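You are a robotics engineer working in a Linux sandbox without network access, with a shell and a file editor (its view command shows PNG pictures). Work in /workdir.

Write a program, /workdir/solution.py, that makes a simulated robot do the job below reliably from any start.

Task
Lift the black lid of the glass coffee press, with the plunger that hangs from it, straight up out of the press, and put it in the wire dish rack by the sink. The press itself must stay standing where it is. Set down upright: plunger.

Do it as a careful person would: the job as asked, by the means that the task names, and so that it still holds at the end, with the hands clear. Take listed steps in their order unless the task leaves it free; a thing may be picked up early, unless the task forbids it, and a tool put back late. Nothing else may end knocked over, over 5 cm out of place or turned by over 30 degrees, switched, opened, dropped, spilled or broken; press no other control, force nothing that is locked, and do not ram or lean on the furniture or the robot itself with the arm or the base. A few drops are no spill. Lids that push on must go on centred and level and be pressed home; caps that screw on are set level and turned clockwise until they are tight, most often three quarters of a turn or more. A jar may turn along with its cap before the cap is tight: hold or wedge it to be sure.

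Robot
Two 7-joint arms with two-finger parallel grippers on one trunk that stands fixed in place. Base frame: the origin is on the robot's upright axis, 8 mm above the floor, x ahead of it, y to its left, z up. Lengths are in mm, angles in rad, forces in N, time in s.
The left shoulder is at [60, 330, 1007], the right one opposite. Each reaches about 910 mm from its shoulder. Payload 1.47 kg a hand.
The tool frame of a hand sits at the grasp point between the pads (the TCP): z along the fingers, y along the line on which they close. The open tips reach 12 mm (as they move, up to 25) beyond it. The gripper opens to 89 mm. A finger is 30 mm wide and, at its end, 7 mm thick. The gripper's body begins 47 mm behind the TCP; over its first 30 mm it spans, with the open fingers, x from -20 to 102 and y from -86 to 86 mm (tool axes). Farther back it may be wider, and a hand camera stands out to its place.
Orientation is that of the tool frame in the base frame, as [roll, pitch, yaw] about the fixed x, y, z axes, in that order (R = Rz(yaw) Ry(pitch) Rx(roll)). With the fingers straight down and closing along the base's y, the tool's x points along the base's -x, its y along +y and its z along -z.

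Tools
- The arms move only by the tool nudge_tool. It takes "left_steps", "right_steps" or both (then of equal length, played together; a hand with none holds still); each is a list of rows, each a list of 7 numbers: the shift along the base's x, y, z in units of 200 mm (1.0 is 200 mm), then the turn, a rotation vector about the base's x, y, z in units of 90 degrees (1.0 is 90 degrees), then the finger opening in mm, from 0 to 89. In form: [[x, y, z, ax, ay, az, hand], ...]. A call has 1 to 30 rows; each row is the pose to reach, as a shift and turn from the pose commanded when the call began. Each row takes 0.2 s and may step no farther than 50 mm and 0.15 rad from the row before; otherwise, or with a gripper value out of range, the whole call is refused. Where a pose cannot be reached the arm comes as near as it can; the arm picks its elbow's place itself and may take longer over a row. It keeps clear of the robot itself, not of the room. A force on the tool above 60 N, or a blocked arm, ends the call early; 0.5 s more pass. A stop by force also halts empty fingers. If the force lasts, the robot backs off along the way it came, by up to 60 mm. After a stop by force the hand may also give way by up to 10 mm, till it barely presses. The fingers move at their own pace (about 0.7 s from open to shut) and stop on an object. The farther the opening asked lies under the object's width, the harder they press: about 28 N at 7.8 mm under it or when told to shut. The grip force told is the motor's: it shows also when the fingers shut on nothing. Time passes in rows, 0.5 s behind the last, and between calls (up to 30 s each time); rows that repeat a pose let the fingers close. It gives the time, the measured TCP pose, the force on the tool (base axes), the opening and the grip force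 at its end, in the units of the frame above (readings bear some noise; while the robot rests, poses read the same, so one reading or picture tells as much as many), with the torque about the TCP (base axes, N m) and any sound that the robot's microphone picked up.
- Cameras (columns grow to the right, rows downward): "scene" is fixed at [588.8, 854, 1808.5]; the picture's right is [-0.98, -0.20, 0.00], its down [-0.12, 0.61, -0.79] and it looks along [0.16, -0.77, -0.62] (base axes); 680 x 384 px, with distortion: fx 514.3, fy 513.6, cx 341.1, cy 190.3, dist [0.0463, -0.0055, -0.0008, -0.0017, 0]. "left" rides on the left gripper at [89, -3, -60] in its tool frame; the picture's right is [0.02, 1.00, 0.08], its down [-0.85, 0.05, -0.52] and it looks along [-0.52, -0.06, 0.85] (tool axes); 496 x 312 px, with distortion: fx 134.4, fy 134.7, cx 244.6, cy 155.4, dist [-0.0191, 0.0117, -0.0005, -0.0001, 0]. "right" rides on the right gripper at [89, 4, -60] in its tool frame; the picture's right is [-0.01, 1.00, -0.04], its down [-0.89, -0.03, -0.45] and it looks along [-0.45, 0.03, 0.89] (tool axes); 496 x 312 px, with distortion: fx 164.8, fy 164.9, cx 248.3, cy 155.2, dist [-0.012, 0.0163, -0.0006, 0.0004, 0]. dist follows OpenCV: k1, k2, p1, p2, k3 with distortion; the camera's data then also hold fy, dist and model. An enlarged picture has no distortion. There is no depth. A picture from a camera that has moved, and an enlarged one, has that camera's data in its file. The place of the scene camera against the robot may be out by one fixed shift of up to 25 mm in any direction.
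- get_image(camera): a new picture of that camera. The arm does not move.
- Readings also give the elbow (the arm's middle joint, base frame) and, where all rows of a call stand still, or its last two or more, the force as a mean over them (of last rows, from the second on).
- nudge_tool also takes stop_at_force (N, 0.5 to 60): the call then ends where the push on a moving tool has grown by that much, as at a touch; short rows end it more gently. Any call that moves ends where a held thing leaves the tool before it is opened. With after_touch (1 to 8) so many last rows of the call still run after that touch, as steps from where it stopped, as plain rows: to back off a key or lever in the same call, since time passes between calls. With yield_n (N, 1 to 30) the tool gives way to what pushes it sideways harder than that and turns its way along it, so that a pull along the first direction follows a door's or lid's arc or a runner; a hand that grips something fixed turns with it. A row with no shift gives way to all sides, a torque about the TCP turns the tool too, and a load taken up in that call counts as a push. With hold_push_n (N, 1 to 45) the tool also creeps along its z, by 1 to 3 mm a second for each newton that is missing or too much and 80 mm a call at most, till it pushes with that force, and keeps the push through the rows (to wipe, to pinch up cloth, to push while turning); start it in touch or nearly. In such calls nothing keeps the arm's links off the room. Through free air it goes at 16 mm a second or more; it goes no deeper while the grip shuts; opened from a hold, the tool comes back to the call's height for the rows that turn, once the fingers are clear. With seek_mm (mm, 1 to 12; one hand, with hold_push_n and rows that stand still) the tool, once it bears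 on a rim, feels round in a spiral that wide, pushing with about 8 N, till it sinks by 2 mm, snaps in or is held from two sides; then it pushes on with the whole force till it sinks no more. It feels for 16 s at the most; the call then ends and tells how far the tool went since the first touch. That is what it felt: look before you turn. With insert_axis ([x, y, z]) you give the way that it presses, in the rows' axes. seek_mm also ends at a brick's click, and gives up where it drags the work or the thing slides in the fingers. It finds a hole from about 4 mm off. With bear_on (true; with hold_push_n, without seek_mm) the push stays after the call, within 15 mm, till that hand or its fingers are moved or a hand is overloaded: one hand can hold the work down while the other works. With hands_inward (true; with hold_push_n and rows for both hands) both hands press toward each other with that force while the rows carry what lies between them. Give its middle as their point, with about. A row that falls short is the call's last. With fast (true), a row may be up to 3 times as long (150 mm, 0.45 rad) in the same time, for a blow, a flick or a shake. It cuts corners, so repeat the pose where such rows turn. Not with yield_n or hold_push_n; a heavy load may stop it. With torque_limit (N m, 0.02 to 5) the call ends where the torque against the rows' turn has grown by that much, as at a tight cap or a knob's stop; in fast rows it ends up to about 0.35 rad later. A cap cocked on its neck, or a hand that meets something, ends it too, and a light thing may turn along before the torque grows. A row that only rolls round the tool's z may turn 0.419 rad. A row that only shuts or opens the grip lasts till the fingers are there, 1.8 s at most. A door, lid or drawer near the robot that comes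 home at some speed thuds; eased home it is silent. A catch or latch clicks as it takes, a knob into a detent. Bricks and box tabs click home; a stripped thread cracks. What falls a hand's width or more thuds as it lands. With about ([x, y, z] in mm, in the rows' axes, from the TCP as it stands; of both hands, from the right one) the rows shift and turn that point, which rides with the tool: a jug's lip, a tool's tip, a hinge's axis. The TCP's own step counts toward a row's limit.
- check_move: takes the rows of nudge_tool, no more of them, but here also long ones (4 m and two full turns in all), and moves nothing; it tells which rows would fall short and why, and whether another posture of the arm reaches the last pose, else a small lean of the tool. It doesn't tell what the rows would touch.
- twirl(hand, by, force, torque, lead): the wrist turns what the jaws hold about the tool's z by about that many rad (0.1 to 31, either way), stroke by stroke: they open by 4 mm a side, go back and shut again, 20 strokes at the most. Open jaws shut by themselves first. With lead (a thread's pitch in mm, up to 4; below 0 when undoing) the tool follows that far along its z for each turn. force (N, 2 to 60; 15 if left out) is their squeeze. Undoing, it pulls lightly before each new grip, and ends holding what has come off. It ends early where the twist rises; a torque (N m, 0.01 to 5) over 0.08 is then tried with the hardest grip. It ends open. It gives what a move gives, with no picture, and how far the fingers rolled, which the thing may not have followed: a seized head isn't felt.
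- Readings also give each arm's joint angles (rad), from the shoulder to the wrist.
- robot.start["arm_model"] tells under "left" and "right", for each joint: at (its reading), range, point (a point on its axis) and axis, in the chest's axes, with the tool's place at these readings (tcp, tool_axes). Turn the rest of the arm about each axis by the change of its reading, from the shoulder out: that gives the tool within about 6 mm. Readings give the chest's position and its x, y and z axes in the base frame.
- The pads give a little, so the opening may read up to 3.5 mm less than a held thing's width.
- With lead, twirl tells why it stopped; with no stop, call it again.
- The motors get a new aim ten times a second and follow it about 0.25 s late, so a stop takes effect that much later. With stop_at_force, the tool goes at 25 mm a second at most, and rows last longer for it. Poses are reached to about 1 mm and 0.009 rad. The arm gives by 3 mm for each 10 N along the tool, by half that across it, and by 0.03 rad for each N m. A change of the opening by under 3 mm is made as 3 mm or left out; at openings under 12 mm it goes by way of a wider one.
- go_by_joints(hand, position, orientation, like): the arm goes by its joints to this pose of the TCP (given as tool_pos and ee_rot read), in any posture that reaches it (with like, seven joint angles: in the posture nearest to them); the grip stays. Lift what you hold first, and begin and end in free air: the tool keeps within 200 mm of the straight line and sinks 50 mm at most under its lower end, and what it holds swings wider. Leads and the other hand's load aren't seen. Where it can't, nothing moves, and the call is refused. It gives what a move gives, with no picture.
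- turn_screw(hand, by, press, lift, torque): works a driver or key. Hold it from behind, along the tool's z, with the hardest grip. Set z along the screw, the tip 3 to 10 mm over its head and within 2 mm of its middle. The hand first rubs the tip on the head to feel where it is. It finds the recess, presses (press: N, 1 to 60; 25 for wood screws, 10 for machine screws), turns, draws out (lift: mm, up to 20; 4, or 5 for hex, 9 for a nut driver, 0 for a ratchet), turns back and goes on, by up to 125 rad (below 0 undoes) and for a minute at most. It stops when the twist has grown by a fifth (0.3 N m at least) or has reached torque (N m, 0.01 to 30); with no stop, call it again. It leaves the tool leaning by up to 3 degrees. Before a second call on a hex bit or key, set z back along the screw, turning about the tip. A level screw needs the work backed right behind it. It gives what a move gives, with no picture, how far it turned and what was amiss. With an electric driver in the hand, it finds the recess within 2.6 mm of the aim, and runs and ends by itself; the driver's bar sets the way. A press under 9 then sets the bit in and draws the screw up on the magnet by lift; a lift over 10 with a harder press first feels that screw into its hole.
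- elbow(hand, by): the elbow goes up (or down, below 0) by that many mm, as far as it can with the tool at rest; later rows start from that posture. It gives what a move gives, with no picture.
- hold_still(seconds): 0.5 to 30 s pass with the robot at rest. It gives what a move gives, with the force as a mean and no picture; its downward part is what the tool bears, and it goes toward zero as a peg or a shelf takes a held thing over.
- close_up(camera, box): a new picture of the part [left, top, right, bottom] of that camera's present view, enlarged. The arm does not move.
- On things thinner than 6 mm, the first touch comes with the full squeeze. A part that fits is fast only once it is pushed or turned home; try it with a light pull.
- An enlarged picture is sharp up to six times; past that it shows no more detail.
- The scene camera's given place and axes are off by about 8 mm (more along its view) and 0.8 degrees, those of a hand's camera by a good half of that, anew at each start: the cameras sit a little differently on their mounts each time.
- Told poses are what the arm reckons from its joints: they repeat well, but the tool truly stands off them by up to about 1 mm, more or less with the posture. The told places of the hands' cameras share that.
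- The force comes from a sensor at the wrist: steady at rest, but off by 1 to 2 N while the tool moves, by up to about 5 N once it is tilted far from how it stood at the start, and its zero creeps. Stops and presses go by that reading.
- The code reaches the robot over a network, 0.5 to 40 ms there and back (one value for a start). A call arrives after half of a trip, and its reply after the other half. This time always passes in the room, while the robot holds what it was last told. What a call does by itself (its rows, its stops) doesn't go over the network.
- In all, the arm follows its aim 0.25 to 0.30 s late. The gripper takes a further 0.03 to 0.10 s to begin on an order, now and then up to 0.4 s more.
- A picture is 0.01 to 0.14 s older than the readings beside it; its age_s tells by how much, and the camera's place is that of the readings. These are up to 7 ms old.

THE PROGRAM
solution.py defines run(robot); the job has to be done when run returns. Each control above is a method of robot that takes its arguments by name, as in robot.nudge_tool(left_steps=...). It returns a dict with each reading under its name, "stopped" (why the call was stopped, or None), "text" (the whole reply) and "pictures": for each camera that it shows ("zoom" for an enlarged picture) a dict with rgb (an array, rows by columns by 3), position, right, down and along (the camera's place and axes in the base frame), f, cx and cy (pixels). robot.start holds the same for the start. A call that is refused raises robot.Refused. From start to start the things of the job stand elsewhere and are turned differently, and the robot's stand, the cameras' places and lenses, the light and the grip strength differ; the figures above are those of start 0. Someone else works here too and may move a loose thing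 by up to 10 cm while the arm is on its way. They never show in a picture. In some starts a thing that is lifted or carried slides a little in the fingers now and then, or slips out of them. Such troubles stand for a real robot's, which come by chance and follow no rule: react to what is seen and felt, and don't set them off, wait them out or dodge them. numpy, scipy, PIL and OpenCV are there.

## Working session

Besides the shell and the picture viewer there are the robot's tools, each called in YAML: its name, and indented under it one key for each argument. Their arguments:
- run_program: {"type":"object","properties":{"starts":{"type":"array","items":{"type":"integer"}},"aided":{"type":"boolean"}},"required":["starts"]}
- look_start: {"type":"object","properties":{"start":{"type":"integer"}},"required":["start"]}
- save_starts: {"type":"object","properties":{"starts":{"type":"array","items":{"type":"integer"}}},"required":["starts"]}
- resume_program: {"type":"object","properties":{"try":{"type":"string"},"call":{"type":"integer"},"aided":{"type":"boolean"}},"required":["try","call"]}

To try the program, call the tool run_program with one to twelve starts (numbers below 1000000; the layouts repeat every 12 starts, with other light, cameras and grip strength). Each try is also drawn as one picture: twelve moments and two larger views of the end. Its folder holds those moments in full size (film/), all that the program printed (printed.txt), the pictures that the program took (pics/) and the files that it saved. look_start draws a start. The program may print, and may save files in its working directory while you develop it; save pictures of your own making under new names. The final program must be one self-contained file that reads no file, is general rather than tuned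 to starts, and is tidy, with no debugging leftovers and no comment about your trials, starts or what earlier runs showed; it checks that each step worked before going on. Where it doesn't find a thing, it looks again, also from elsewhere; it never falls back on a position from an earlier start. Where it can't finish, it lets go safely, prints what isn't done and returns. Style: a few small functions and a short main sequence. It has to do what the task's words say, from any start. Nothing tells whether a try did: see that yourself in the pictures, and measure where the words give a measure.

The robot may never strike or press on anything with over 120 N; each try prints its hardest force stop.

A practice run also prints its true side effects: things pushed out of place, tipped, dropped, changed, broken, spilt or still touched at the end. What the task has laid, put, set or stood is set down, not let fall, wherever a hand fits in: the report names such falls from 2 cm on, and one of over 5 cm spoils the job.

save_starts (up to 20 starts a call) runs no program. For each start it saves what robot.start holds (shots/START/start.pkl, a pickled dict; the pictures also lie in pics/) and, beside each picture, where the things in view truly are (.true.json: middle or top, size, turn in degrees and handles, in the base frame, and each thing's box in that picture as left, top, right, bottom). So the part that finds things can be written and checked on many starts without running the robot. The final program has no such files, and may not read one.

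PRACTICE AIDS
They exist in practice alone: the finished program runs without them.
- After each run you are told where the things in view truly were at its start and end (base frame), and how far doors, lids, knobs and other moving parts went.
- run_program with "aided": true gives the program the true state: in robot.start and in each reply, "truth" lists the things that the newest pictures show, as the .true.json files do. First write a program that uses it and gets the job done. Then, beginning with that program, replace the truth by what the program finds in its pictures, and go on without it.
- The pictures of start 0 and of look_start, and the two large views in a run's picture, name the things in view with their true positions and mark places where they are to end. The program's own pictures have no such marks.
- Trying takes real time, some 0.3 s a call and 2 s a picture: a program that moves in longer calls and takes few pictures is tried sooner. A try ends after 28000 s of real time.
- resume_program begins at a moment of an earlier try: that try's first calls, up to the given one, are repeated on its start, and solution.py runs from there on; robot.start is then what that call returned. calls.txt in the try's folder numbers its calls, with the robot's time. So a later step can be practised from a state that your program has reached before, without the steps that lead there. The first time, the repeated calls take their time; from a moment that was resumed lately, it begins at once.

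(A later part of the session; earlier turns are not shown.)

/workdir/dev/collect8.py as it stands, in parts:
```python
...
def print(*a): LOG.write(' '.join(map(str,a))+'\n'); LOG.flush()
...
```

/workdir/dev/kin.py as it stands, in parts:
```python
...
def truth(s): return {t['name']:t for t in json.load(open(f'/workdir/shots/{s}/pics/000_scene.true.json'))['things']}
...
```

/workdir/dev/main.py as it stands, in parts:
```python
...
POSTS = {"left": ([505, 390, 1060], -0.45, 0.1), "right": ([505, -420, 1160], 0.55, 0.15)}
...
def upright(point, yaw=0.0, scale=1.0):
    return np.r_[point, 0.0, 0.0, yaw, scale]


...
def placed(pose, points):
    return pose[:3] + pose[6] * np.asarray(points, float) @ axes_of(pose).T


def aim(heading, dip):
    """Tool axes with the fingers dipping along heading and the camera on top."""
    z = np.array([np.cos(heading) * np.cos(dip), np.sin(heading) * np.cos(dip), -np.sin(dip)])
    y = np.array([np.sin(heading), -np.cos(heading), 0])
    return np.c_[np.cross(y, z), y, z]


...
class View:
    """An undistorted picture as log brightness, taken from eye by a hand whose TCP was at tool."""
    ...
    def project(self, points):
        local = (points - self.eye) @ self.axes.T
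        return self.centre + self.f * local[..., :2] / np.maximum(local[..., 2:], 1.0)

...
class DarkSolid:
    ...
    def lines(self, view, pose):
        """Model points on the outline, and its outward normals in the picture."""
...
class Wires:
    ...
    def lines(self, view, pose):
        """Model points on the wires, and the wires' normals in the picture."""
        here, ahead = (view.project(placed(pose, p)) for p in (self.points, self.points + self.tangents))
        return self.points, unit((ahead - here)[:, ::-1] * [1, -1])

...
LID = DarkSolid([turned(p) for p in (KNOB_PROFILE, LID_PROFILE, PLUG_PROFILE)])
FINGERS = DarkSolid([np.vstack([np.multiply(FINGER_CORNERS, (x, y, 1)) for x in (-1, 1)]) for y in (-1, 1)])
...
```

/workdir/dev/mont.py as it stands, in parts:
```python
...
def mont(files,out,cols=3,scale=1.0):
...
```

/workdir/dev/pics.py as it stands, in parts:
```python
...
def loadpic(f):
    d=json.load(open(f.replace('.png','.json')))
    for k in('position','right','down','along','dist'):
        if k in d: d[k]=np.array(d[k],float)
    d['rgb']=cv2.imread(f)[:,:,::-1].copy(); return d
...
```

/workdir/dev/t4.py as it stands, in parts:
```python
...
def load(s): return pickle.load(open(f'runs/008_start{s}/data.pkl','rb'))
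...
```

View /workdir/runs/009_start37/film.png

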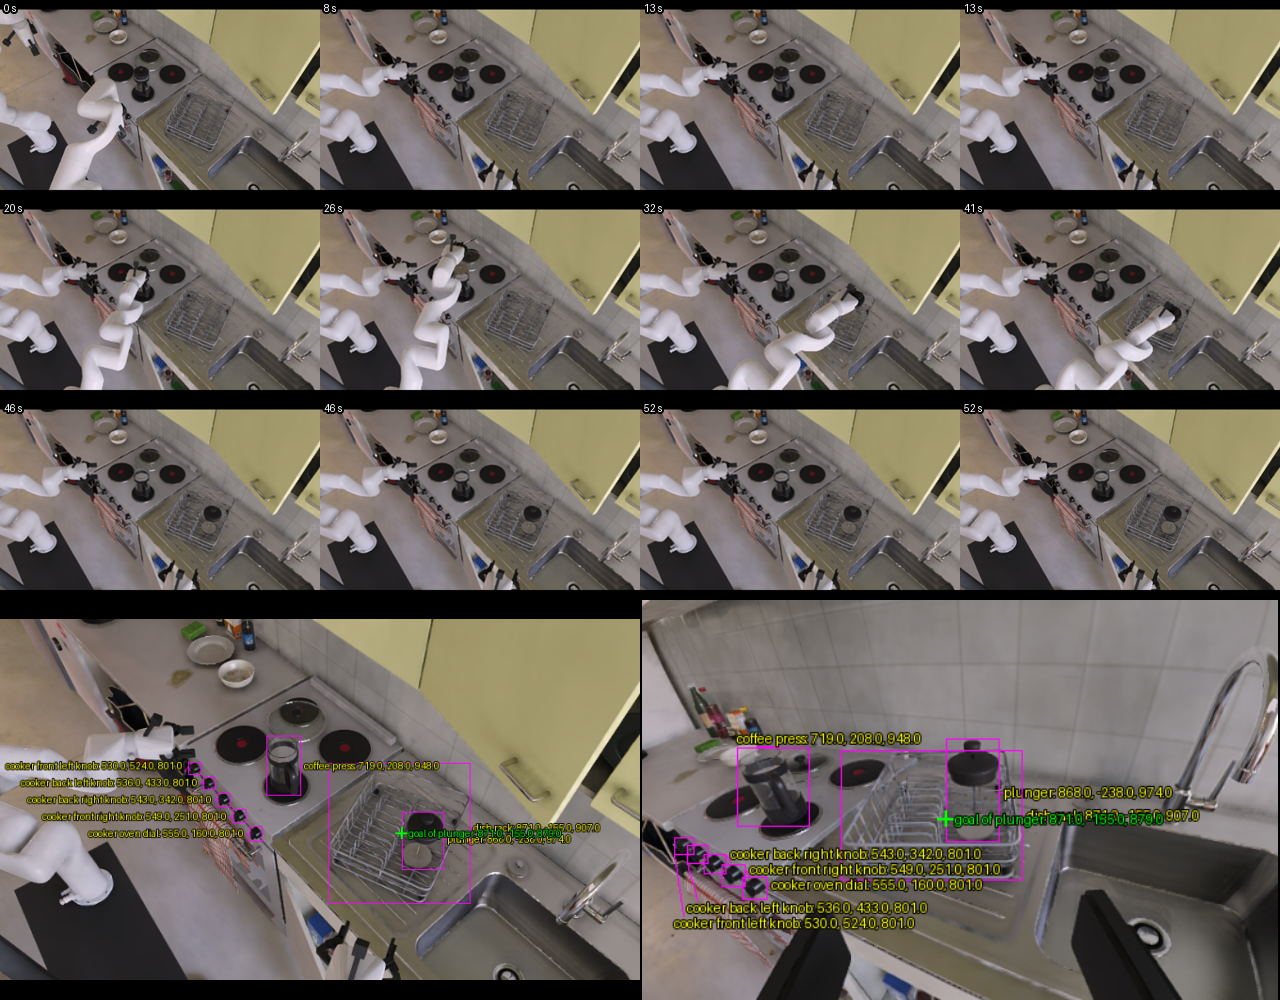

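run_program:
  starts: [38,39,40,41,42,43,44,45,46,47,48,49]

```text
start 38: the program ran to its end; ended at 48 s after 38 calls; force stops 0; side effects: none; picture: runs/010_start38/film.png
truly, at the start (base frame, mm): plunger middle [737.0, 179.0, 983.0], turned -106.0 degrees; dish rack middle [862.0, -180.0, 908.0], turned 1.0 degrees; coffee press middle [730.0, 154.0, 948.0], turned -106.0 degrees; cooker front right knob middle [544.0, 233.0, 802.0], turned to 180.0 degrees (shut 180.0, open 0.0); cooker oven dial middle [546.0, 142.0, 802.0], turned to -0.0 degrees (shut 0.0, open 260.0)
truly, at the end (base frame, mm): plunger middle [826.0, -250.0, 974.0], turned -137.0 degrees; dish rack middle [862.0, -180.0, 908.0], turned 1.0 degrees; coffee press middle [730.0, 154.0, 948.0], turned -106.0 degrees; cooker back left knob middle [540.0, 416.0, 802.0], turned to 180.0 degrees (shut 180.0, open 0.0); cooker back right knob middle [542.0, 324.0, 802.0], turned to 180.0 degrees (shut 180.0, open 0.0); cooker front left knob middle [539.0, 507.0, 802.0], turned to 180.0 degrees (shut 180.0, open 0.0); cooker front right knob middle [544.0, 233.0, 802.0], turned to 180.0 degrees (shut 180.0, open 0.0); cooker oven dial middle [546.0, 142.0, 802.0], turned to -0.0 degrees (shut 0.0, open 260.0)
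truly, parts that move: cooker front right knob turns from 180 (shut) to 0 (open) degrees: 180 at the start, 180 to 180 on the way, 180 at the end; cooker oven dial turns from 0 (shut) to 260 (open) degrees: -0 at the start, -0 to -0 on the way, -0 at the end; cooker back left knob turns from 180 (shut) to 0 (open) degrees: 180 at the start, 180 to 180 on the way, 180 at the end; cooker back right knob turns from 180 (shut) to 0 (open) degrees: 180 at the start, 180 to 180 on the way, 180 at the end; cooker front left knob turns from 180 (shut) to 0 (open) degrees: 180 at the start, 180 to 180 on the way, 180 at the end; galley sink tap spout turns from 0 (shut) to 60 (open) degrees: 0 at the start, 0 to 0 on the way, 0 at the end
Done: the plunger stands upright in the dish rack.

start 39: the program ran to its end; ended at 49 s after 38 calls; force stops 0; side effects: none; picture: runs/010_start39/film.png
truly, at the start (base frame, mm): plunger middle [739.0, 307.0, 987.0], turned -100.0 degrees; dish rack middle [887.0, -81.0, 911.0], turned 97.0 degrees; coffee press middle [735.0, 282.0, 951.0], turned -100.0 degrees; cooker front left knob middle [518.0, 605.0, 805.0], turned to 180.0 degrees (shut 180.0, open 0.0)
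truly, at the end (base frame, mm): plunger middle [819.0, 36.0, 978.0], turned -119.0 degrees; dish rack middle [887.0, -81.0, 911.0], turned 97.0 degrees; coffee press middle [735.0, 282.0, 951.0], turned -100.0 degrees; cooker back right knob middle [537.0, 424.0, 805.0], turned to 180.0 degrees (shut 180.0, open 0.0); cooker front right knob middle [546.0, 333.0, 805.0], turned to 180.0 degrees (shut 180.0, open 0.0); cooker back left knob middle [527.0, 514.0, 805.0], turned to 180.0 degrees (shut 180.0, open 0.0); cooker oven dial middle [555.0, 242.0, 805.0], turned to 0.0 degrees (shut 0.0, open 260.0); cooker front left knob middle [518.0, 605.0, 805.0], turned to 180.0 degrees (shut 180.0, open 0.0)
truly, parts that move: cooker front left knob turns from 180 (shut) to 0 (open) degrees: 180 at the start, 180 to 180 on the way, 180 at the end; cooker back right knob turns from 180 (shut) to 0 (open) degrees: 180 at the start, 180 to 180 on the way, 180 at the end; cooker front right knob turns from 180 (shut) to 0 (open) degrees: 180 at the start, 180 to 180 on the way, 180 at the end; cooker back left knob turns from 180 (shut) to 0 (open) degrees: 180 at the start, 180 to 180 on the way, 180 at the end; cooker oven dial turns from 0 (shut) to 260 (open) degrees: 0 at the start, 0 to 0 on the way, 0 at the end
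Done: the plunger stands upright in the dish rack.

start 40: the program ran to its end; ended at 50 s after 38 calls; force stops 0; side effects: none; picture: runs/010_start40/film.png
truly, at the start (base frame, mm): plunger middle [739.0, 218.0, 1001.0], turned -90.0 degrees; dish rack middle [816.0, -192.0, 920.0], turned -174.0 degrees; coffee press middle [739.0, 191.0, 964.0], turned -90.0 degrees
truly, at the end (base frame, mm): plunger middle [782.0, -129.0, 991.0], turned -113.0 degrees; dish rack middle [816.0, -192.0, 920.0], turned -174.0 degrees; coffee press middle [739.0, 191.0, 964.0], turned -90.0 degrees; cooker back left knob middle [542.0, 421.0, 814.0], turned to 180.0 degrees (shut 180.0, open 0.0); cooker back right knob middle [542.0, 330.0, 814.0], turned to 180.0 degrees (shut 180.0, open 0.0); cooker front left knob middle [542.0, 512.0, 814.0], turned to 180.0 degrees (shut 180.0, open 0.0); cooker front right knob middle [543.0, 239.0, 814.0], turned to 180.0 degrees (shut 180.0, open 0.0); cooker oven dial middle [543.0, 147.0, 814.0], turned to 0.0 degrees (shut 0.0, open 260.0)
truly, parts that move: cooker back left knob turns from 180 (shut) to 0 (open) degrees: 180 at the start, 180 to 180 on the way, 180 at the end; cooker back right knob turns from 180 (shut) to 0 (open) degrees: 180 at the start, 180 to 180 on the way, 180 at the end; cooker front left knob turns from 180 (shut) to 0 (open) degrees: 180 at the start, 180 to 180 on the way, 180 at the end; cooker front right knob turns from 180 (shut) to 0 (open) degrees: 180 at the start, 180 to 180 on the way, 180 at the end; cooker oven dial turns from 0 (shut) to 260 (open) degrees: 0 at the start, 0 to 0 on the way, 0 at the end
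Done: the plunger stands upright in the dish rack.

start 41: the program ran to its end; ended at 51 s after 38 calls; force stops 0; side effects: none; picture: runs/010_start41/film.png
truly, at the start (base frame, mm): plunger middle [758.0, 256.0, 983.0], turned -81.0 degrees; dish rack middle [895.0, -201.0, 909.0], turned 107.0 degrees; coffee press middle [762.0, 231.0, 948.0], turned -81.0 degrees
truly, at the end (base frame, mm): plunger middle [820.0, -91.0, 974.0], turned -107.0 degrees; dish rack middle [895.0, -201.0, 909.0], turned 107.0 degrees; coffee press middle [762.0, 231.0, 948.0], turned -81.0 degrees; cooker back right knob middle [567.0, 349.0, 803.0], turned to 180.0 degrees (shut 180.0, open 0.0); cooker back left knob middle [562.0, 440.0, 803.0], turned to 180.0 degrees (shut 180.0, open 0.0); cooker front right knob middle [572.0, 257.0, 803.0], turned to 180.0 degrees (shut 180.0, open 0.0); cooker front left knob middle [557.0, 531.0, 803.0], turned to 180.0 degrees (shut 180.0, open 0.0); cooker oven dial middle [577.0, 166.0, 803.0], turned to -0.0 degrees (shut 0.0, open 260.0)
truly, parts that move: cooker back right knob turns from 180 (shut) to 0 (open) degrees: 180 at the start, 180 to 180 on the way, 180 at the end; cooker back left knob turns from 180 (shut) to 0 (open) degrees: 180 at the start, 180 to 180 on the way, 180 at the end; cooker front right knob turns from 180 (shut) to 0 (open) degrees: 180 at the start, 180 to 180 on the way, 180 at the end; cooker front left knob turns from 180 (shut) to 0 (open) degrees: 180 at the start, 180 to 180 on the way, 180 at the end; cooker oven dial turns from 0 (shut) to 260 (open) degrees: -0 at the start, -0 to -0 on the way, -0 at the end
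Done: the plunger stands upright in the dish rack.

start 42: the program ran to its end; ended at 52 s after 38 calls; force stops 0; side effects: none; picture: runs/010_start42/film.png
truly, at the start (base frame, mm): plunger middle [689.0, 256.0, 989.0], turned -93.0 degrees; dish rack middle [787.0, -179.0, 913.0], turned 22.0 degrees; coffee press middle [688.0, 230.0, 953.0], turned -93.0 degrees
truly, at the end (base frame, mm): plunger middle [696.0, -278.0, 980.0], turned -131.0 degrees; dish rack middle [787.0, -179.0, 913.0], turned 22.0 degrees; coffee press middle [688.0, 230.0, 954.0], turned -93.0 degrees; cooker back right knob middle [507.0, 368.0, 807.0], turned to 180.0 degrees (shut 180.0, open 0.0); cooker back left knob middle [507.0, 459.0, 807.0], turned to 180.0 degrees (shut 180.0, open 0.0); cooker front right knob middle [507.0, 277.0, 807.0], turned to 180.0 degrees (shut 180.0, open 0.0); cooker front left knob middle [508.0, 550.0, 807.0], turned to 180.0 degrees (shut 180.0, open 0.0); cooker oven dial middle [506.0, 185.0, 807.0], turned to -0.0 degrees (shut 0.0, open 260.0)
truly, parts that move: cooker back right knob turns from 180 (shut) to 0 (open) degrees: 180 at the start, 180 to 180 on the way, 180 at the end; cooker back left knob turns from 180 (shut) to 0 (open) degrees: 180 at the start, 180 to 180 on the way, 180 at the end; cooker front right knob turns from 180 (shut) to 0 (open) degrees: 180 at the start, 180 to 180 on the way, 180 at the end; cooker front left knob turns from 180 (shut) to 0 (open) degrees: 180 at the start, 180 to 180 on the way, 180 at the end; cooker oven dial turns from 0 (shut) to 260 (open) degrees: -0 at the start, -0 to -0 on the way, -0 at the end; galley sink tap spout turns from 0 (shut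) to 60 (open) degrees: 0 at the start, 0 to 0 on the way, 0 at the end
Done: the plunger stands upright in the dish rack.

start 43: the program ran to its end; ended at 48 s after 38 calls; force stops 0; side effects: none; picture: runs/010_start43/film.png
truly, at the start (base frame, mm): plunger middle [732.0, 176.0, 988.0], turned -86.0 degrees; dish rack middle [765.0, -210.0, 916.0], turned 91.0 degrees; coffee press middle [733.0, 151.0, 954.0], turned -86.0 degrees
truly, at the end (base frame, mm): plunger middle [830.0, -120.0, 980.0], turned -104.0 degrees; dish rack middle [765.0, -210.0, 916.0], turned 91.0 degrees; coffee press middle [733.0, 151.0, 954.0], turned -86.0 degrees; cooker back left knob middle [561.0, 415.0, 810.0], turned to 180.0 degrees (shut 180.0, open 0.0); cooker back right knob middle [558.0, 323.0, 810.0], turned to 180.0 degrees (shut 180.0, open 0.0); cooker front left knob middle [565.0, 506.0, 810.0], turned to 180.0 degrees (shut 180.0, open 0.0); cooker front right knob middle [555.0, 232.0, 810.0], turned to 180.0 degrees (shut 180.0, open 0.0); cooker oven dial middle [551.0, 141.0, 810.0], turned to 0.0 degrees (shut 0.0, open 260.0)
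truly, parts that move: cooker back left knob turns from 180 (shut) to 0 (open) degrees: 180 at the start, 180 to 180 on the way, 180 at the end; cooker back right knob turns from 180 (shut) to 0 (open) degrees: 180 at the start, 180 to 180 on the way, 180 at the end; cooker front left knob turns from 180 (shut) to 0 (open) degrees: 180 at the start, 180 to 180 on the way, 180 at the end; cooker front right knob turns from 180 (shut) to 0 (open) degrees: 180 at the start, 180 to 180 on the way, 180 at the end; cooker oven dial turns from 0 (shut) to 260 (open) degrees: 0 at the start, 0 to 0 on the way, 0 at the end
Done: the plunger stands upright in the dish rack.

start 44: the program ran to its end; ended at 51 s after 38 calls; force stops 0; side effects: none; picture: runs/010_start44/film.png
truly, at the start (base frame, mm): plunger middle [711.0, 224.0, 982.0], turned -101.0 degrees; dish rack middle [818.0, -231.0, 911.0], turned -175.0 degrees; coffee press middle [706.0, 200.0, 948.0], turned -101.0 degrees
truly, at the end (base frame, mm): plunger middle [791.0, -173.0, 974.0], turned -126.0 degrees; dish rack middle [818.0, -231.0, 911.0], turned -175.0 degrees; coffee press middle [706.0, 200.0, 948.0], turned -101.0 degrees; cooker back right knob middle [540.0, 358.0, 805.0], turned to 180.0 degrees (shut 180.0, open 0.0); cooker back left knob middle [546.0, 450.0, 805.0], turned to 180.0 degrees (shut 180.0, open 0.0); cooker front right knob middle [534.0, 267.0, 805.0], turned to 180.0 degrees (shut 180.0, open 0.0); cooker front left knob middle [551.0, 541.0, 805.0], turned to 180.0 degrees (shut 180.0, open 0.0); cooker oven dial middle [529.0, 176.0, 805.0], turned to 0.0 degrees (shut 0.0, open 260.0)
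truly, parts that move: cooker back right knob turns from 180 (shut) to 0 (open) degrees: 180 at the start, 180 to 180 on the way, 180 at the end; cooker back left knob turns from 180 (shut) to 0 (open) degrees: 180 at the start, 180 to 180 on the way, 180 at the end; cooker front right knob turns from 180 (shut) to 0 (open) degrees: 180 at the start, 180 to 180 on the way, 180 at the end; cooker front left knob turns from 180 (shut) to 0 (open) degrees: 180 at the start, 180 to 180 on the way, 180 at the end; cooker oven dial turns from 0 (shut) to 260 (open) degrees: 0 at the start, 0 to 0 on the way, 0 at the end
Done: the plunger stands upright in the dish rack.

start 45: the program ran to its end; ended at 51 s after 38 calls; force stops 0; side effects: none; picture: runs/010_start45/film.png
truly, at the start (base frame, mm): plunger middle [704.0, 201.0, 989.0], turned -96.0 degrees; dish rack middle [722.0, -253.0, 913.0], turned 176.0 degrees; coffee press middle [701.0, 176.0, 954.0], turned -96.0 degrees
truly, at the end (base frame, mm): plunger middle [701.0, -189.0, 980.0], turned -124.0 degrees; dish rack middle [722.0, -253.0, 913.0], turned 176.0 degrees; coffee press middle [701.0, 176.0, 954.0], turned -96.0 degrees; cooker back left knob middle [527.0, 430.0, 807.0], turned to 180.0 degrees (shut 180.0, open 0.0); cooker back right knob middle [523.0, 338.0, 807.0], turned to 180.0 degrees (shut 180.0, open 0.0); cooker front left knob middle [531.0, 521.0, 807.0], turned to 180.0 degrees (shut 180.0, open 0.0); cooker front right knob middle [518.0, 247.0, 807.0], turned to 180.0 degrees (shut 180.0, open 0.0); cooker oven dial middle [514.0, 156.0, 807.0], turned to 0.0 degrees (shut 0.0, open 260.0)
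truly, parts that move: cooker back left knob turns from 180 (shut) to 0 (open) degrees: 180 at the start, 180 to 180 on the way, 180 at the end; cooker back right knob turns from 180 (shut) to 0 (open) degrees: 180 at the start, 180 to 180 on the way, 180 at the end; cooker front left knob turns from 180 (shut) to 0 (open) degrees: 180 at the start, 180 to 180 on the way, 180 at the end; cooker front right knob turns from 180 (shut) to 0 (open) degrees: 180 at the start, 180 to 180 on the way, 180 at the end; cooker oven dial turns from 0 (shut) to 260 (open) degrees: 0 at the start, 0 to 0 on the way, 0 at the end
Done: the plunger stands upright in the dish rack.

start 46: the program ran to its end; ended at 50 s after 38 calls; force stops 0; side effects: none; picture: runs/010_start46/film.png
truly, at the start (base frame, mm): plunger middle [724.0, 223.0, 998.0], turned -92.0 degrees; dish rack middle [853.0, -192.0, 920.0], turned -154.0 degrees; coffee press middle [723.0, 196.0, 962.0], turned -92.0 degrees
truly, at the end (base frame, mm): plunger middle [813.0, -140.0, 989.0], turned -115.0 degrees; dish rack middle [853.0, -192.0, 920.0], turned -154.0 degrees; coffee press middle [723.0, 196.0, 962.0], turned -92.0 degrees; cooker back left knob middle [535.0, 411.0, 814.0], turned to 180.0 degrees (shut 180.0, open 0.0); cooker back right knob middle [541.0, 320.0, 814.0], turned to 180.0 degrees (shut 180.0, open 0.0); cooker front left knob middle [529.0, 502.0, 814.0], turned to 180.0 degrees (shut 180.0, open 0.0); cooker front right knob middle [547.0, 229.0, 814.0], turned to 180.0 degrees (shut 180.0, open 0.0); cooker oven dial middle [553.0, 138.0, 814.0], turned to 0.0 degrees (shut 0.0, open 260.0); pot lid middle [894.0, 485.0, 900.0],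 turned 143.0 degrees
truly, parts that move: cooker back left knob turns from 180 (shut) to 0 (open) degrees: 180 at the start, 180 to 180 on the way, 180 at the end; cooker back right knob turns from 180 (shut) to 0 (open) degrees: 180 at the start, 180 to 180 on the way, 180 at the end; cooker front left knob turns from 180 (shut) to 0 (open) degrees: 180 at the start, 180 to 180 on the way, 180 at the end; cooker front right knob turns from 180 (shut) to 0 (open) degrees: 180 at the start, 180 to 180 on the way, 180 at the end; cooker oven dial turns from 0 (shut) to 260 (open) degrees: 0 at the start, 0 to 0 on the way, 0 at the end
Done: the plunger stands upright in the dish rack.

start 47: the program ran to its end; ended at 49 s after 38 calls; force stops 0; side effects: none; picture: runs/010_start47/film.png
truly, at the start (base frame, mm): plunger middle [754.0, 283.0, 991.0], turned -96.0 degrees; dish rack middle [855.0, -82.0, 911.0], turned -11.0 degrees; coffee press middle [751.0, 256.0, 954.0], turned -96.0 degrees
truly, at the end (base frame, mm): plunger middle [811.0, -150.0, 981.0], turned -125.0 degrees; dish rack middle [855.0, -82.0, 911.0], turned -11.0 degrees; coffee press middle [751.0, 256.0, 954.0], turned -96.0 degrees; cooker back right knob middle [550.0, 414.0, 805.0], turned to 180.0 degrees (shut 180.0, open 0.0); cooker front right knob middle [558.0, 323.0, 805.0], turned to 180.0 degrees (shut 180.0, open 0.0); cooker back left knob middle [542.0, 505.0, 805.0], turned to 180.0 degrees (shut 180.0, open 0.0); cooker oven dial middle [567.0, 232.0, 805.0], turned to 0.0 degrees (shut 0.0, open 260.0); cooker front left knob middle [534.0, 596.0, 805.0], turned to 180.0 degrees (shut 180.0, open 0.0)
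truly, parts that move: cooker back right knob turns from 180 (shut) to 0 (open) degrees: 180 at the start, 180 to 180 on the way, 180 at the end; cooker front right knob turns from 180 (shut) to 0 (open) degrees: 180 at the start, 180 to 180 on the way, 180 at the end; cooker back left knob turns from 180 (shut) to 0 (open) degrees: 180 at the start, 180 to 180 on the way, 180 at the end; cooker oven dial turns from 0 (shut) to 260 (open) degrees: 0 at the start, 0 to 0 on the way, 0 at the end; cooker front left knob turns from 180 (shut) to 0 (open) degrees: 180 at the start, 180 to 180 on the way, 180 at the end
Done: the plunger stands upright in the dish rack.

start 48: the program ran to its end; ended at 52 s after 38 calls; force stops 0; side effects: none; picture: runs/010_start48/film.png
truly, at the start (base frame, mm): plunger middle [749.0, 195.0, 977.0], turned -99.0 degrees; dish rack middle [869.0, -185.0, 905.0], turned -13.0 degrees; coffee press middle [745.0, 170.0, 943.0], turned -99.0 degrees
truly, at the end (base frame, mm): plunger middle [754.0, -234.0, 969.0], turned -120.0 degrees; dish rack middle [869.0, -185.0, 905.0], turned -13.0 degrees; coffee press middle [745.0, 170.0, 943.0], turned -99.0 degrees; cooker back left knob middle [551.0, 416.0, 799.0], turned to 180.0 degrees (shut 180.0, open 0.0); cooker back right knob middle [554.0, 324.0, 799.0], turned to 180.0 degrees (shut 180.0, open 0.0); cooker front left knob middle [548.0, 507.0, 799.0], turned to 180.0 degrees (shut 180.0, open 0.0); cooker front right knob middle [557.0, 233.0, 799.0], turned to 180.0 degrees (shut 180.0, open 0.0); cooker oven dial middle [560.0, 142.0, 799.0], turned to 0.0 degrees (shut 0.0, open 260.0)
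truly, parts that move: cooker back left knob turns from 180 (shut) to 0 (open) degrees: 180 at the start, 180 to 180 on the way, 180 at the end; cooker back right knob turns from 180 (shut) to 0 (open) degrees: 180 at the start, 180 to 180 on the way, 180 at the end; cooker front left knob turns from 180 (shut) to 0 (open) degrees: 180 at the start, 180 to 180 on the way, 180 at the end; cooker front right knob turns from 180 (shut) to 0 (open) degrees: 180 at the start, 180 to 180 on the way, 180 at the end; cooker oven dial turns from 0 (shut) to 260 (open) degrees: 0 at the start, 0 to 0 on the way, 0 at the end
Done: the plunger stands upright in the dish rack.

start 49: the program ran to its end; ended at 51 s after 38 calls; force stops 0; side effects: none; picture: runs/010_start49/film.png
truly, at the start (base frame, mm): plunger middle [726.0, 233.0, 984.0], turned -105.0 degrees; dish rack middle [871.0, -155.0, 907.0], turned 26.0 degrees; coffee press middle [719.0, 208.0, 948.0], turned -105.0 degrees
truly, at the end (base frame, mm): plunger middle [868.0, -227.0, 974.0], turned -138.0 degrees; dish rack middle [871.0, -155.0, 907.0], turned 26.0 degrees; coffee press middle [719.0, 208.0, 948.0], turned -105.0 degrees; cooker back left knob middle [536.0, 433.0, 801.0], turned to 180.0 degrees (shut 180.0, open 0.0); cooker back right knob middle [543.0, 342.0, 801.0], turned to 180.0 degrees (shut 180.0, open 0.0); cooker front left knob middle [530.0, 524.0, 801.0], turned to 180.0 degrees (shut 180.0, open 0.0); cooker front right knob middle [549.0, 251.0, 801.0], turned to 180.0 degrees (shut 180.0, open 0.0); cooker oven dial middle [555.0, 160.0, 801.0], turned to -0.0 degrees (shut 0.0, open 260.0)
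truly, parts that move: cooker back left knob turns from 180 (shut) to 0 (open) degrees: 180 at the start, 180 to 180 on the way, 180 at the end; cooker back right knob turns from 180 (shut) to 0 (open) degrees: 180 at the start, 180 to 180 on the way, 180 at the end; cooker front left knob turns from 180 (shut) to 0 (open) degrees: 180 at the start, 180 to 180 on the way, 180 at the end; cooker front right knob turns from 180 (shut) to 0 (open) degrees: 180 at the start, 180 to 180 on the way, 180 at the end; cooker oven dial turns from 0 (shut) to 260 (open) degrees: -0 at the start, -0 to -0 on the way, -0 at the end; galley sink tap spout turns from 0 (shut) to 60 (open) degrees: 0 at the start, 0 to 0 on the way, 0 at the end
Done: the plunger stands upright in the dish rack.
```

```bash
cd /workdir; cat > dev/rep.py <<'EOF'
import sys,re,glob;sys.path.insert(0,'dev')
import numpy as np
from kin import truth
def nums(l): return np.array([float(x) for x in re.findall(r'-?\d+\.?\d*(?:e-?\d+)?',l)])
def f(v): return ','.join('%d'%round(x) for x in np.atleast_1d(v))
E={}
for d in sorted([x for a in sys.argv[1:] for x in glob.glob(f'runs/{a}_*')],key=lambda d:int(d.split('start')[1])):
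    s=int(d.split('start')[1]);T=truth(s%12);r=T['dish rack'];p=T['plunger']
    rt=np.r_[r['centre'][:2],r['foot_top_z'][0]];pt=np.r_[p['centre'][:2],p['foot_top_z'][1]]
    out=[f'{s}({s%12})'];cal=[];gaps=[]
    for l in open(d+'/log.txt'):
        n=nums(l);k=l.split(' ')[0]
        if k=='calib': cal.append(n[-1])
        if k=='rack':
            tag='R2' if 'again' in l else 'R';out.append(f'{tag} {f(n[:3]-rt)} ({f(n[7:]*100)})');E.setdefault(tag,[]).append(n[:3]-rt)
        if k=='lid': out.append(f'L({f(n[10:]*100)})')
        if k=='near': out.append(f'N {f(n[:3]-pt)} ({f(n[7]*100)})');E.setdefault('N',[]).append(n[:3]-pt)
        if k=='over': out.append(f'O {f(n[:2])} ({f(n[7]*100)})')
        if k=='load': out.append(f'W {n[0]}')
        if k=='hang': out.append(f'H {f(n[2])} {n[7]:.1f}d ({f(n[8]*100)})')
        if k=='lower': out.append(f'D {"" if "stop" in l else "none "}{n[-1]:.0f}')
    print(*out,'c',f(min(cal)*100))
for k,v in E.items(): print(k,np.mean(v,0).round(1),np.std(v,0).round(1))
EOF
python3 dev/rep.py 009 010
```

```text
36(0) R -3,8,0 (75,72) L(84,79) N -4,-1,4 (60) O 4,-1 (65) W 0.7 H -5 -0.6d (43) R2 -1,-2,1 (70,53) D 5 R -4,9,1 (64,75) L(95,78) c 54
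37(1) R 0,6,3 (78,59) L(62,56) N -2,0,1 (56) O 1,1 (73) W 1.4 H 2 0.2d (76) R2 0,-4,3 (61,39) D -0 R 0,6,3 (72,59) L(92,63) c 54
38(2) R 2,-5,-1 (70,58) L(70,66) N 0,0,0 (58) O 0,0 (88) W 0.5 H -5 -0.6d (86) R2 0,-1,4 (64,57) D -1 R 2,-5,-1 (67,64) L(97,74) c 49
39(3) R 5,-12,-3 (79,82) L(94,70) N -6,2,2 (62) O 5,-1 (73) W 1.7 H 5 -0.5d (50) R2 2,4,-5 (75,47) D 11 R 6,-10,-4 (75,79) L(74,86) c 60
40(4) R 1,-5,0 (80,75) L(70,60) N -1,0,0 (66) O 3,0 (55) W 1.5 H 1 -1.1d (46) R2 2,0,-2 (74,33) D 3 R 1,-9,3 (73,74) L(84,74) c 43
41(5) R 3,0,-2 (75,84) L(74,64) N 6,-2,-1 (61) O 2,0 (62) W 0.9 H -7 -0.8d (43) R2 6,-2,1 (75,56) D 6 R 3,-1,-2 (73,80) L(81,74) c 52
42(6) R 4,-1,1 (73,61) L(70,69) N 10,-4,-1 (48) O 2,1 (68) W 0.7 H -11 3.2d (41) R2 -4,-11,17 (73,34) D -13 R 4,1,1 (64,60) L(92,60) c 52
43(7) R 0,4,2 (82,77) L(70,75) N -1,0,3 (44) O 0,0 (59) W 0.8 H 2 -0.3d (47) R2 2,-1,2 (81,46) D 4 R 1,5,2 (80,73) L(76,74) c 53
44(8) R -27,-8,-2 (65,62) L(77,75) N -5,2,2 (65) O 5,-2 (63) W 0.5 H 0 -0.6d (46) R2 -3,1,2 (69,46) D 5 R 5,-15,-1 (69,73) L(91,66) c 45
45(9) R 2,1,1 (71,69) L(73,76) N -5,0,4 (44) O 4,-1 (69) W 0.9 H 0 -0.2d (48) R2 0,3,10 (72,42) D -1 R 2,1,1 (66,71) L(69,67) c 50
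46(10) R -2,3,-1 (72,74) L(71,51) N -4,2,4 (50) O 3,-2 (56) W 0.9 H -2 0.4d (49) R2 2,1,-6 (71,55) D 10 R -3,2,-1 (67,73) L(80,67) c 53
47(11) R -4,0,2 (76,79) L(90,66) N -4,0,4 (61) O 2,-2 (23) W 1.1 H -1 -0.1d (48) R2 -3,-5,4 (71,43) D 7 R -5,-1,2 (67,74) L(93,80) c 54
48(0) R 0,6,0 (79,73) L(80,67) N -1,0,1 (53) O 1,-1 (50) W 0.7 H -2 -0.3d (43) R2 3,0,-3 (74,42) D 2 R -1,3,1 (67,77) L(91,75) c 54
49(1) R -5,3,2 (74,62) L(80,62) N -3,-1,2 (56) O 3,2 (90) W 2.5 H -4 0.3d (44) R2 0,6,-1 (66,53) D 5 R -6,4,2 (71,62) L(97,84) c 50
R [-0.7 -0.4  0.3] [5.9 6.1 1.8]
N [-1.4 -0.1  1.7] [4.2 1.6 1.7]
R2 [ 0.4 -1.   1.9] [2.4 4.1 5.6]
```

```bash
cd /workdir; grep -v '   view' runs/010_start42/log.txt | tr -s ' ' | cut -c1-120 | head -32; cat > dev/off.py <<'EOF'
import sys,pickle,glob,time,re;sys.path.insert(0,'dev')
import main; from main import *; from mont import mont; from kin import truth
main.LOG=lambda *a:None
np.set_printoptions(precision=1,suppress=True,linewidth=200)
def views(d):
    out=[]
    for e in pickle.load(open(d+'/views.pkl','rb')):
        v=View.__new__(View);v.__dict__.update(e);v.image=v.image.astype(np.float32);out.append(v)
    return out
def poses(d):
    T=truth(int(d.split('start')[1])%12);r=T['dish rack'];p=T['plunger']
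    return upright(np.r_[r['centre'][:2],r['foot_top_z'][0]],np.radians(r['yaw'])),upright(np.r_[p['centre'][:2],p['foot_top_z'][1]],0,p['size'][2]/190)
def rerr(x,t): return np.r_[x[:3]-t[:3],(np.degrees(x[5]-t[5])+180)%360-180]
def overlay(v,model,poses,k=1.0):
    g=np.exp(v.image)-8;g=np.clip(g/np.percentile(g,98),0,1)**.7*255
    im=cv2.cvtColor(cv2.resize(g.astype(np.uint8),None,fx=k,fy=k,interpolation=cv2.INTER_CUBIC),cv2.COLOR_GRAY2BGR)
    for pose,c in zip(poses,[(0,0,255),(0,255,0),(255,128,0)]):
        P,N=model.lines(v,pose)
        for u in v.project(placed(pose,P)): cv2.circle(im,tuple(((u+.5)*k-.5).round().astype(int).tolist()),1,c,-1)
    return im
def dirs(*a): return sorted([x for k in a for x in glob.glob(f'runs/{k}_*')],key=lambda d:int(d.split('start')[1]))
def logged(d,key):
    return [np.array([float(x) for x in re.findall(r'-?\d+\.?\d*',l)]) for l in open(d+'/log.txt') if l.startswith(key)]
EOF
cat > dev/t14.py <<'EOF'
from off import *
ims=[]
for s in(42,41,39):
    d=f'runs/010_start{s}';V=views(d);r,p=poses(d);x=logged(d,'near')[0][:7]
    ims+=[overlay(V[i],LID,[x,p]) for i in(3,5,6)]
mont(ims,'dev/m1.png',3)
EOF
python3 dev/t14.py
```

```text
 left t 0.0 [ 264.7 540.6 1266.9] F [0. 0. 0.] gap 88.9 0.1 
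calib left [-2.39 6.23 -1.21] [0.52]
 right t 0.0 [ 354.1 -168.1 1244.8] F [0. 0. 0.] gap 88.9 0.1 
calib right [ 3.78 -4.74 -9.59] [0.64]
 right t 2.8 [ 504.5 -419.8 1160.1] F [ 0.5 -1. 0.3] gap 88.9 0.0 
calib right [ 3.82 -4.73 -9.55] [0.72]
 left t 8.0 [ 505. 389.9 1060.1] F [ 2.5 -0.2 -0.6] gap 88.9 0.1 
calib left [ -0.97 5.65 -13.47] [0.55]
rack [ 791.35 -179.77 858.6 0. 0. 0.37 1. ] [0.73 0.61]
lid left [ 691.44 256.36 1089.81] [ 696.81 252.05 1087.9 0.01 -0. 0. 1.02] [0.7 0.69]
 left t 15.4 [ 582.8 266.1 1099.7] F [ 1.3 -0.2 -1.2] gap 88.9 0.0 
near [ 699. 251.77 1084.51 0. 0. 0. 1.01] [0.48 0.7 0.64]
 left t 17.3 [ 692.5 251.9 1074. ] F [ 1.1 -0.4 -1.3] gap 88.9 0.1 
over [1.79 0.75 0. 0. 0. 0. 0. ] [0.68]
 left t 18.9 [ 692.2 252.3 1074.1] F [ 1.2 -0.2 -1.1] gap 44.9 0.1 
 left t 20.2 [ 692.2 252.3 1074.2] F [ 1.2 -0.1 -0.9] gap 29.7 28.1 
 left t 22.0 [ 692.1 252.2 1084.5] F [ 1.3 -0.1 -1.8] gap 29.7 28.1 
load 0.7
 left t 24.9 [ 692.5 252.8 1247.7] F [ 1.4 -0.1 -1.9] gap 29.7 28.4 
spot False 17.56 [ 714.42 -274.69 1074.77]
 left t 27.1 [ 695.4 94.4 1247.5] F [ 1.7 -0.4 -1.3] gap 29.7 28.0 
 left t 31.0 [ 708.7 -270. 1186.8] F [ 2.7 -0.4 -0.3] gap 29.7 27.7 
hang [ 8.63 13.01 -11.48 -0.03 0.1 0. 0. ] 3.22 [0.41]
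rack again [ 783. -190.45 874.64 0. 0. 0.37 0.97] [0.73 0.34]
spot False 17.56 [ 701.03 -284.4 1089.96]
 left t 33.5 [ 696.1 -279.7 1197.3] F [ 3.1 -0.3 -0.3] gap 29.7 28.0 
 left t 40.3 [ 695.9 -279. 1067. ] F [ 3.1 -0.2 0.7] gap 29.7 28.0 stopped in row 30 (left hand): the force on the tool 
lower stopped in row 30 (left hand): the force on the tool changed by as much as was asked; the commanded pose now lies 
 left t 42.1 [ 695.8 -279.1 1067.4] F [ 3. -0.3 0. ] gap 88.9 0.2 
 left t 43.8 [ 618. -204.1 1083.3] F [ 3. -0.3 0.2] gap 88.9 0.0 
 left t 46.8 [ 504.6 389.4 1060.2] F [ 2.2 -0.4 -0.3] gap 88.9 0.1 
calib left [ -0.97 5.62 -13.45] [0.54]
```

View /workdir/dev/m1.png

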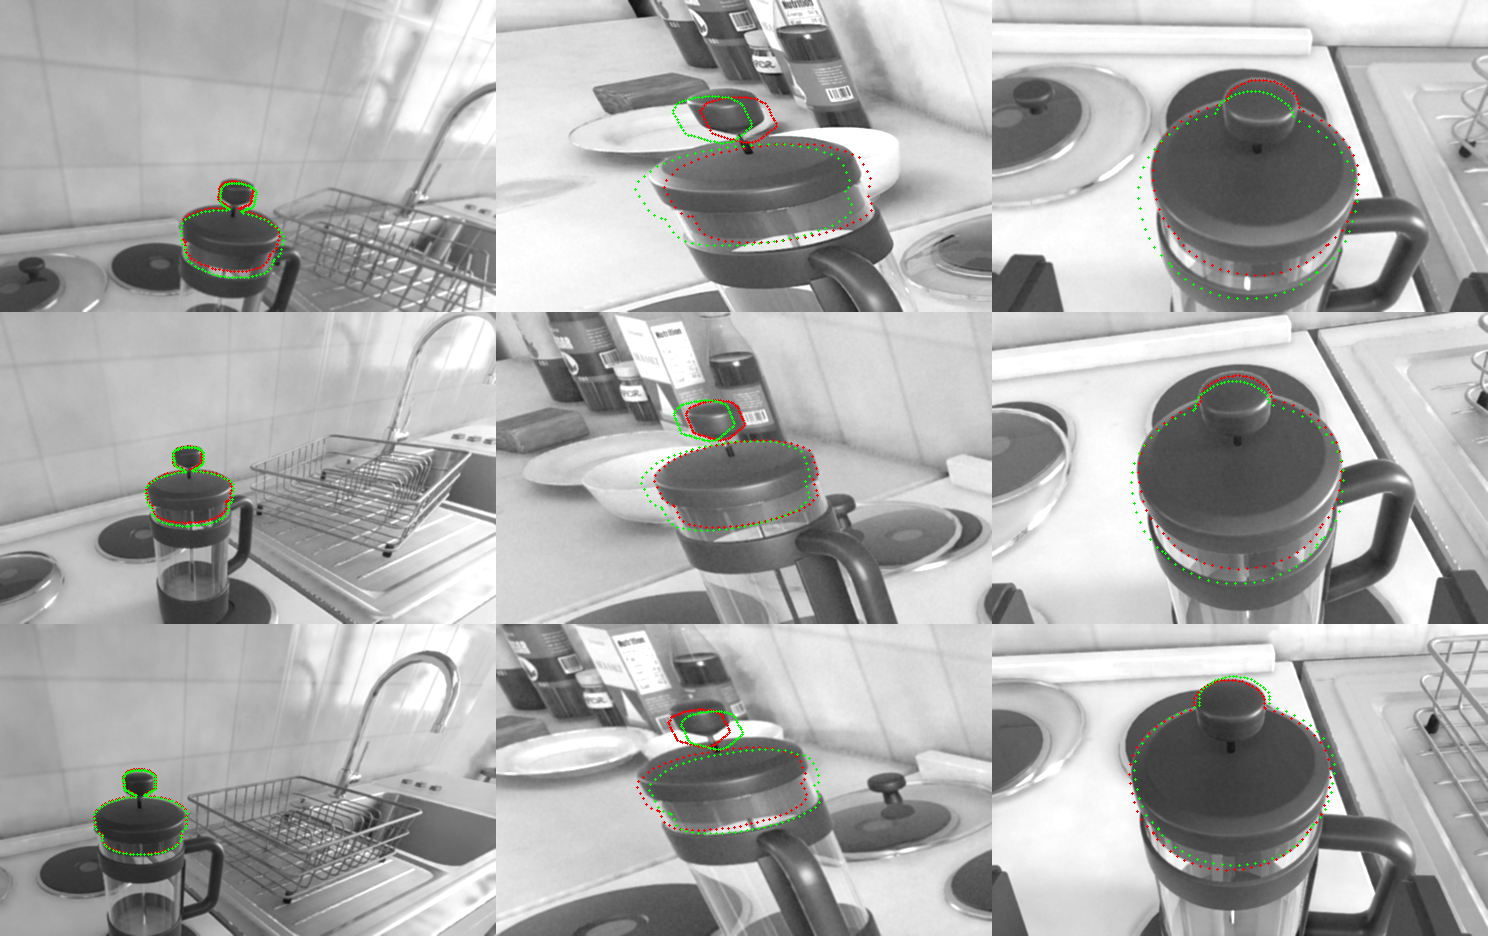

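```bash
cd /workdir; ls runs/010_start42/pics | head -12 | tr '\n' ' '; cat dev/pics.py; cat >> dev/off.py <<'EOF'
from pics import loadpic
def fingerviews(d):
    """{hand:[view at start, composite view]} in the tool frame"""
    Z=sorted(glob.glob(d+'/pics/*_zoom.png'))[:4];P=[loadpic(z) for z in Z];out={}
    for h,(a,b) in(('left',(0,3)),('right',(1,2))):
        pl,hd,dp=POSTS[h];R=aim(hd,dp);pos=logged(d,'    '+h+' t')[1][1:4];p=P[b]
        eye=(p['position']-pos)@R;ax=np.array([p[k] for k in('right','down','along')])@R
        out[h]=[View({**p,'rgb':rgb},eye,ax,np.zeros(3)) for rgb in(P[a]['rgb'],np.maximum(P[a]['rgb'],p['rgb']))]
    return out
EOF
cat > dev/t15.py <<'EOF'
from off import *
ims=[]
for s in(42,41,39,44,40,45):
    d=f'runs/010_start{s}';v=fingerviews(d)['left'][1];L=logged(d,'calib left')
    ims.append(overlay(v,FINGERS,[upright(L[1][:3]),upright(L[0][:3])],1.5)[60:400])
mont(ims,'dev/m1.png',2)
EOF
python3 dev/t15.py
```

```text
000_left.json 000_left.png 000_right.json 000_right.png 000_scene.json 000_scene.png 001_zoom.json 001_zoom.png 002_zoom.json 002_zoom.png 004_zoom.json 004_zoom.png import numpy as np, cv2, json
def loadpic(f):
    d=json.load(open(f.replace('.png','.json')))
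    for k in('position','right','down','along','dist'):
        if k in d: d[k]=np.array(d[k],float)
    d['rgb']=cv2.imread(f)[:,:,::-1].copy(); return d
def project(pic,P):
    c=np.asarray(P,float)-pic['position'];z=c@pic['along']
    return np.stack([pic['cx']+pic['f']*(c@pic['right'])/z,pic['cy']+pic['f']*(c@pic['down'])/z],-1)
```

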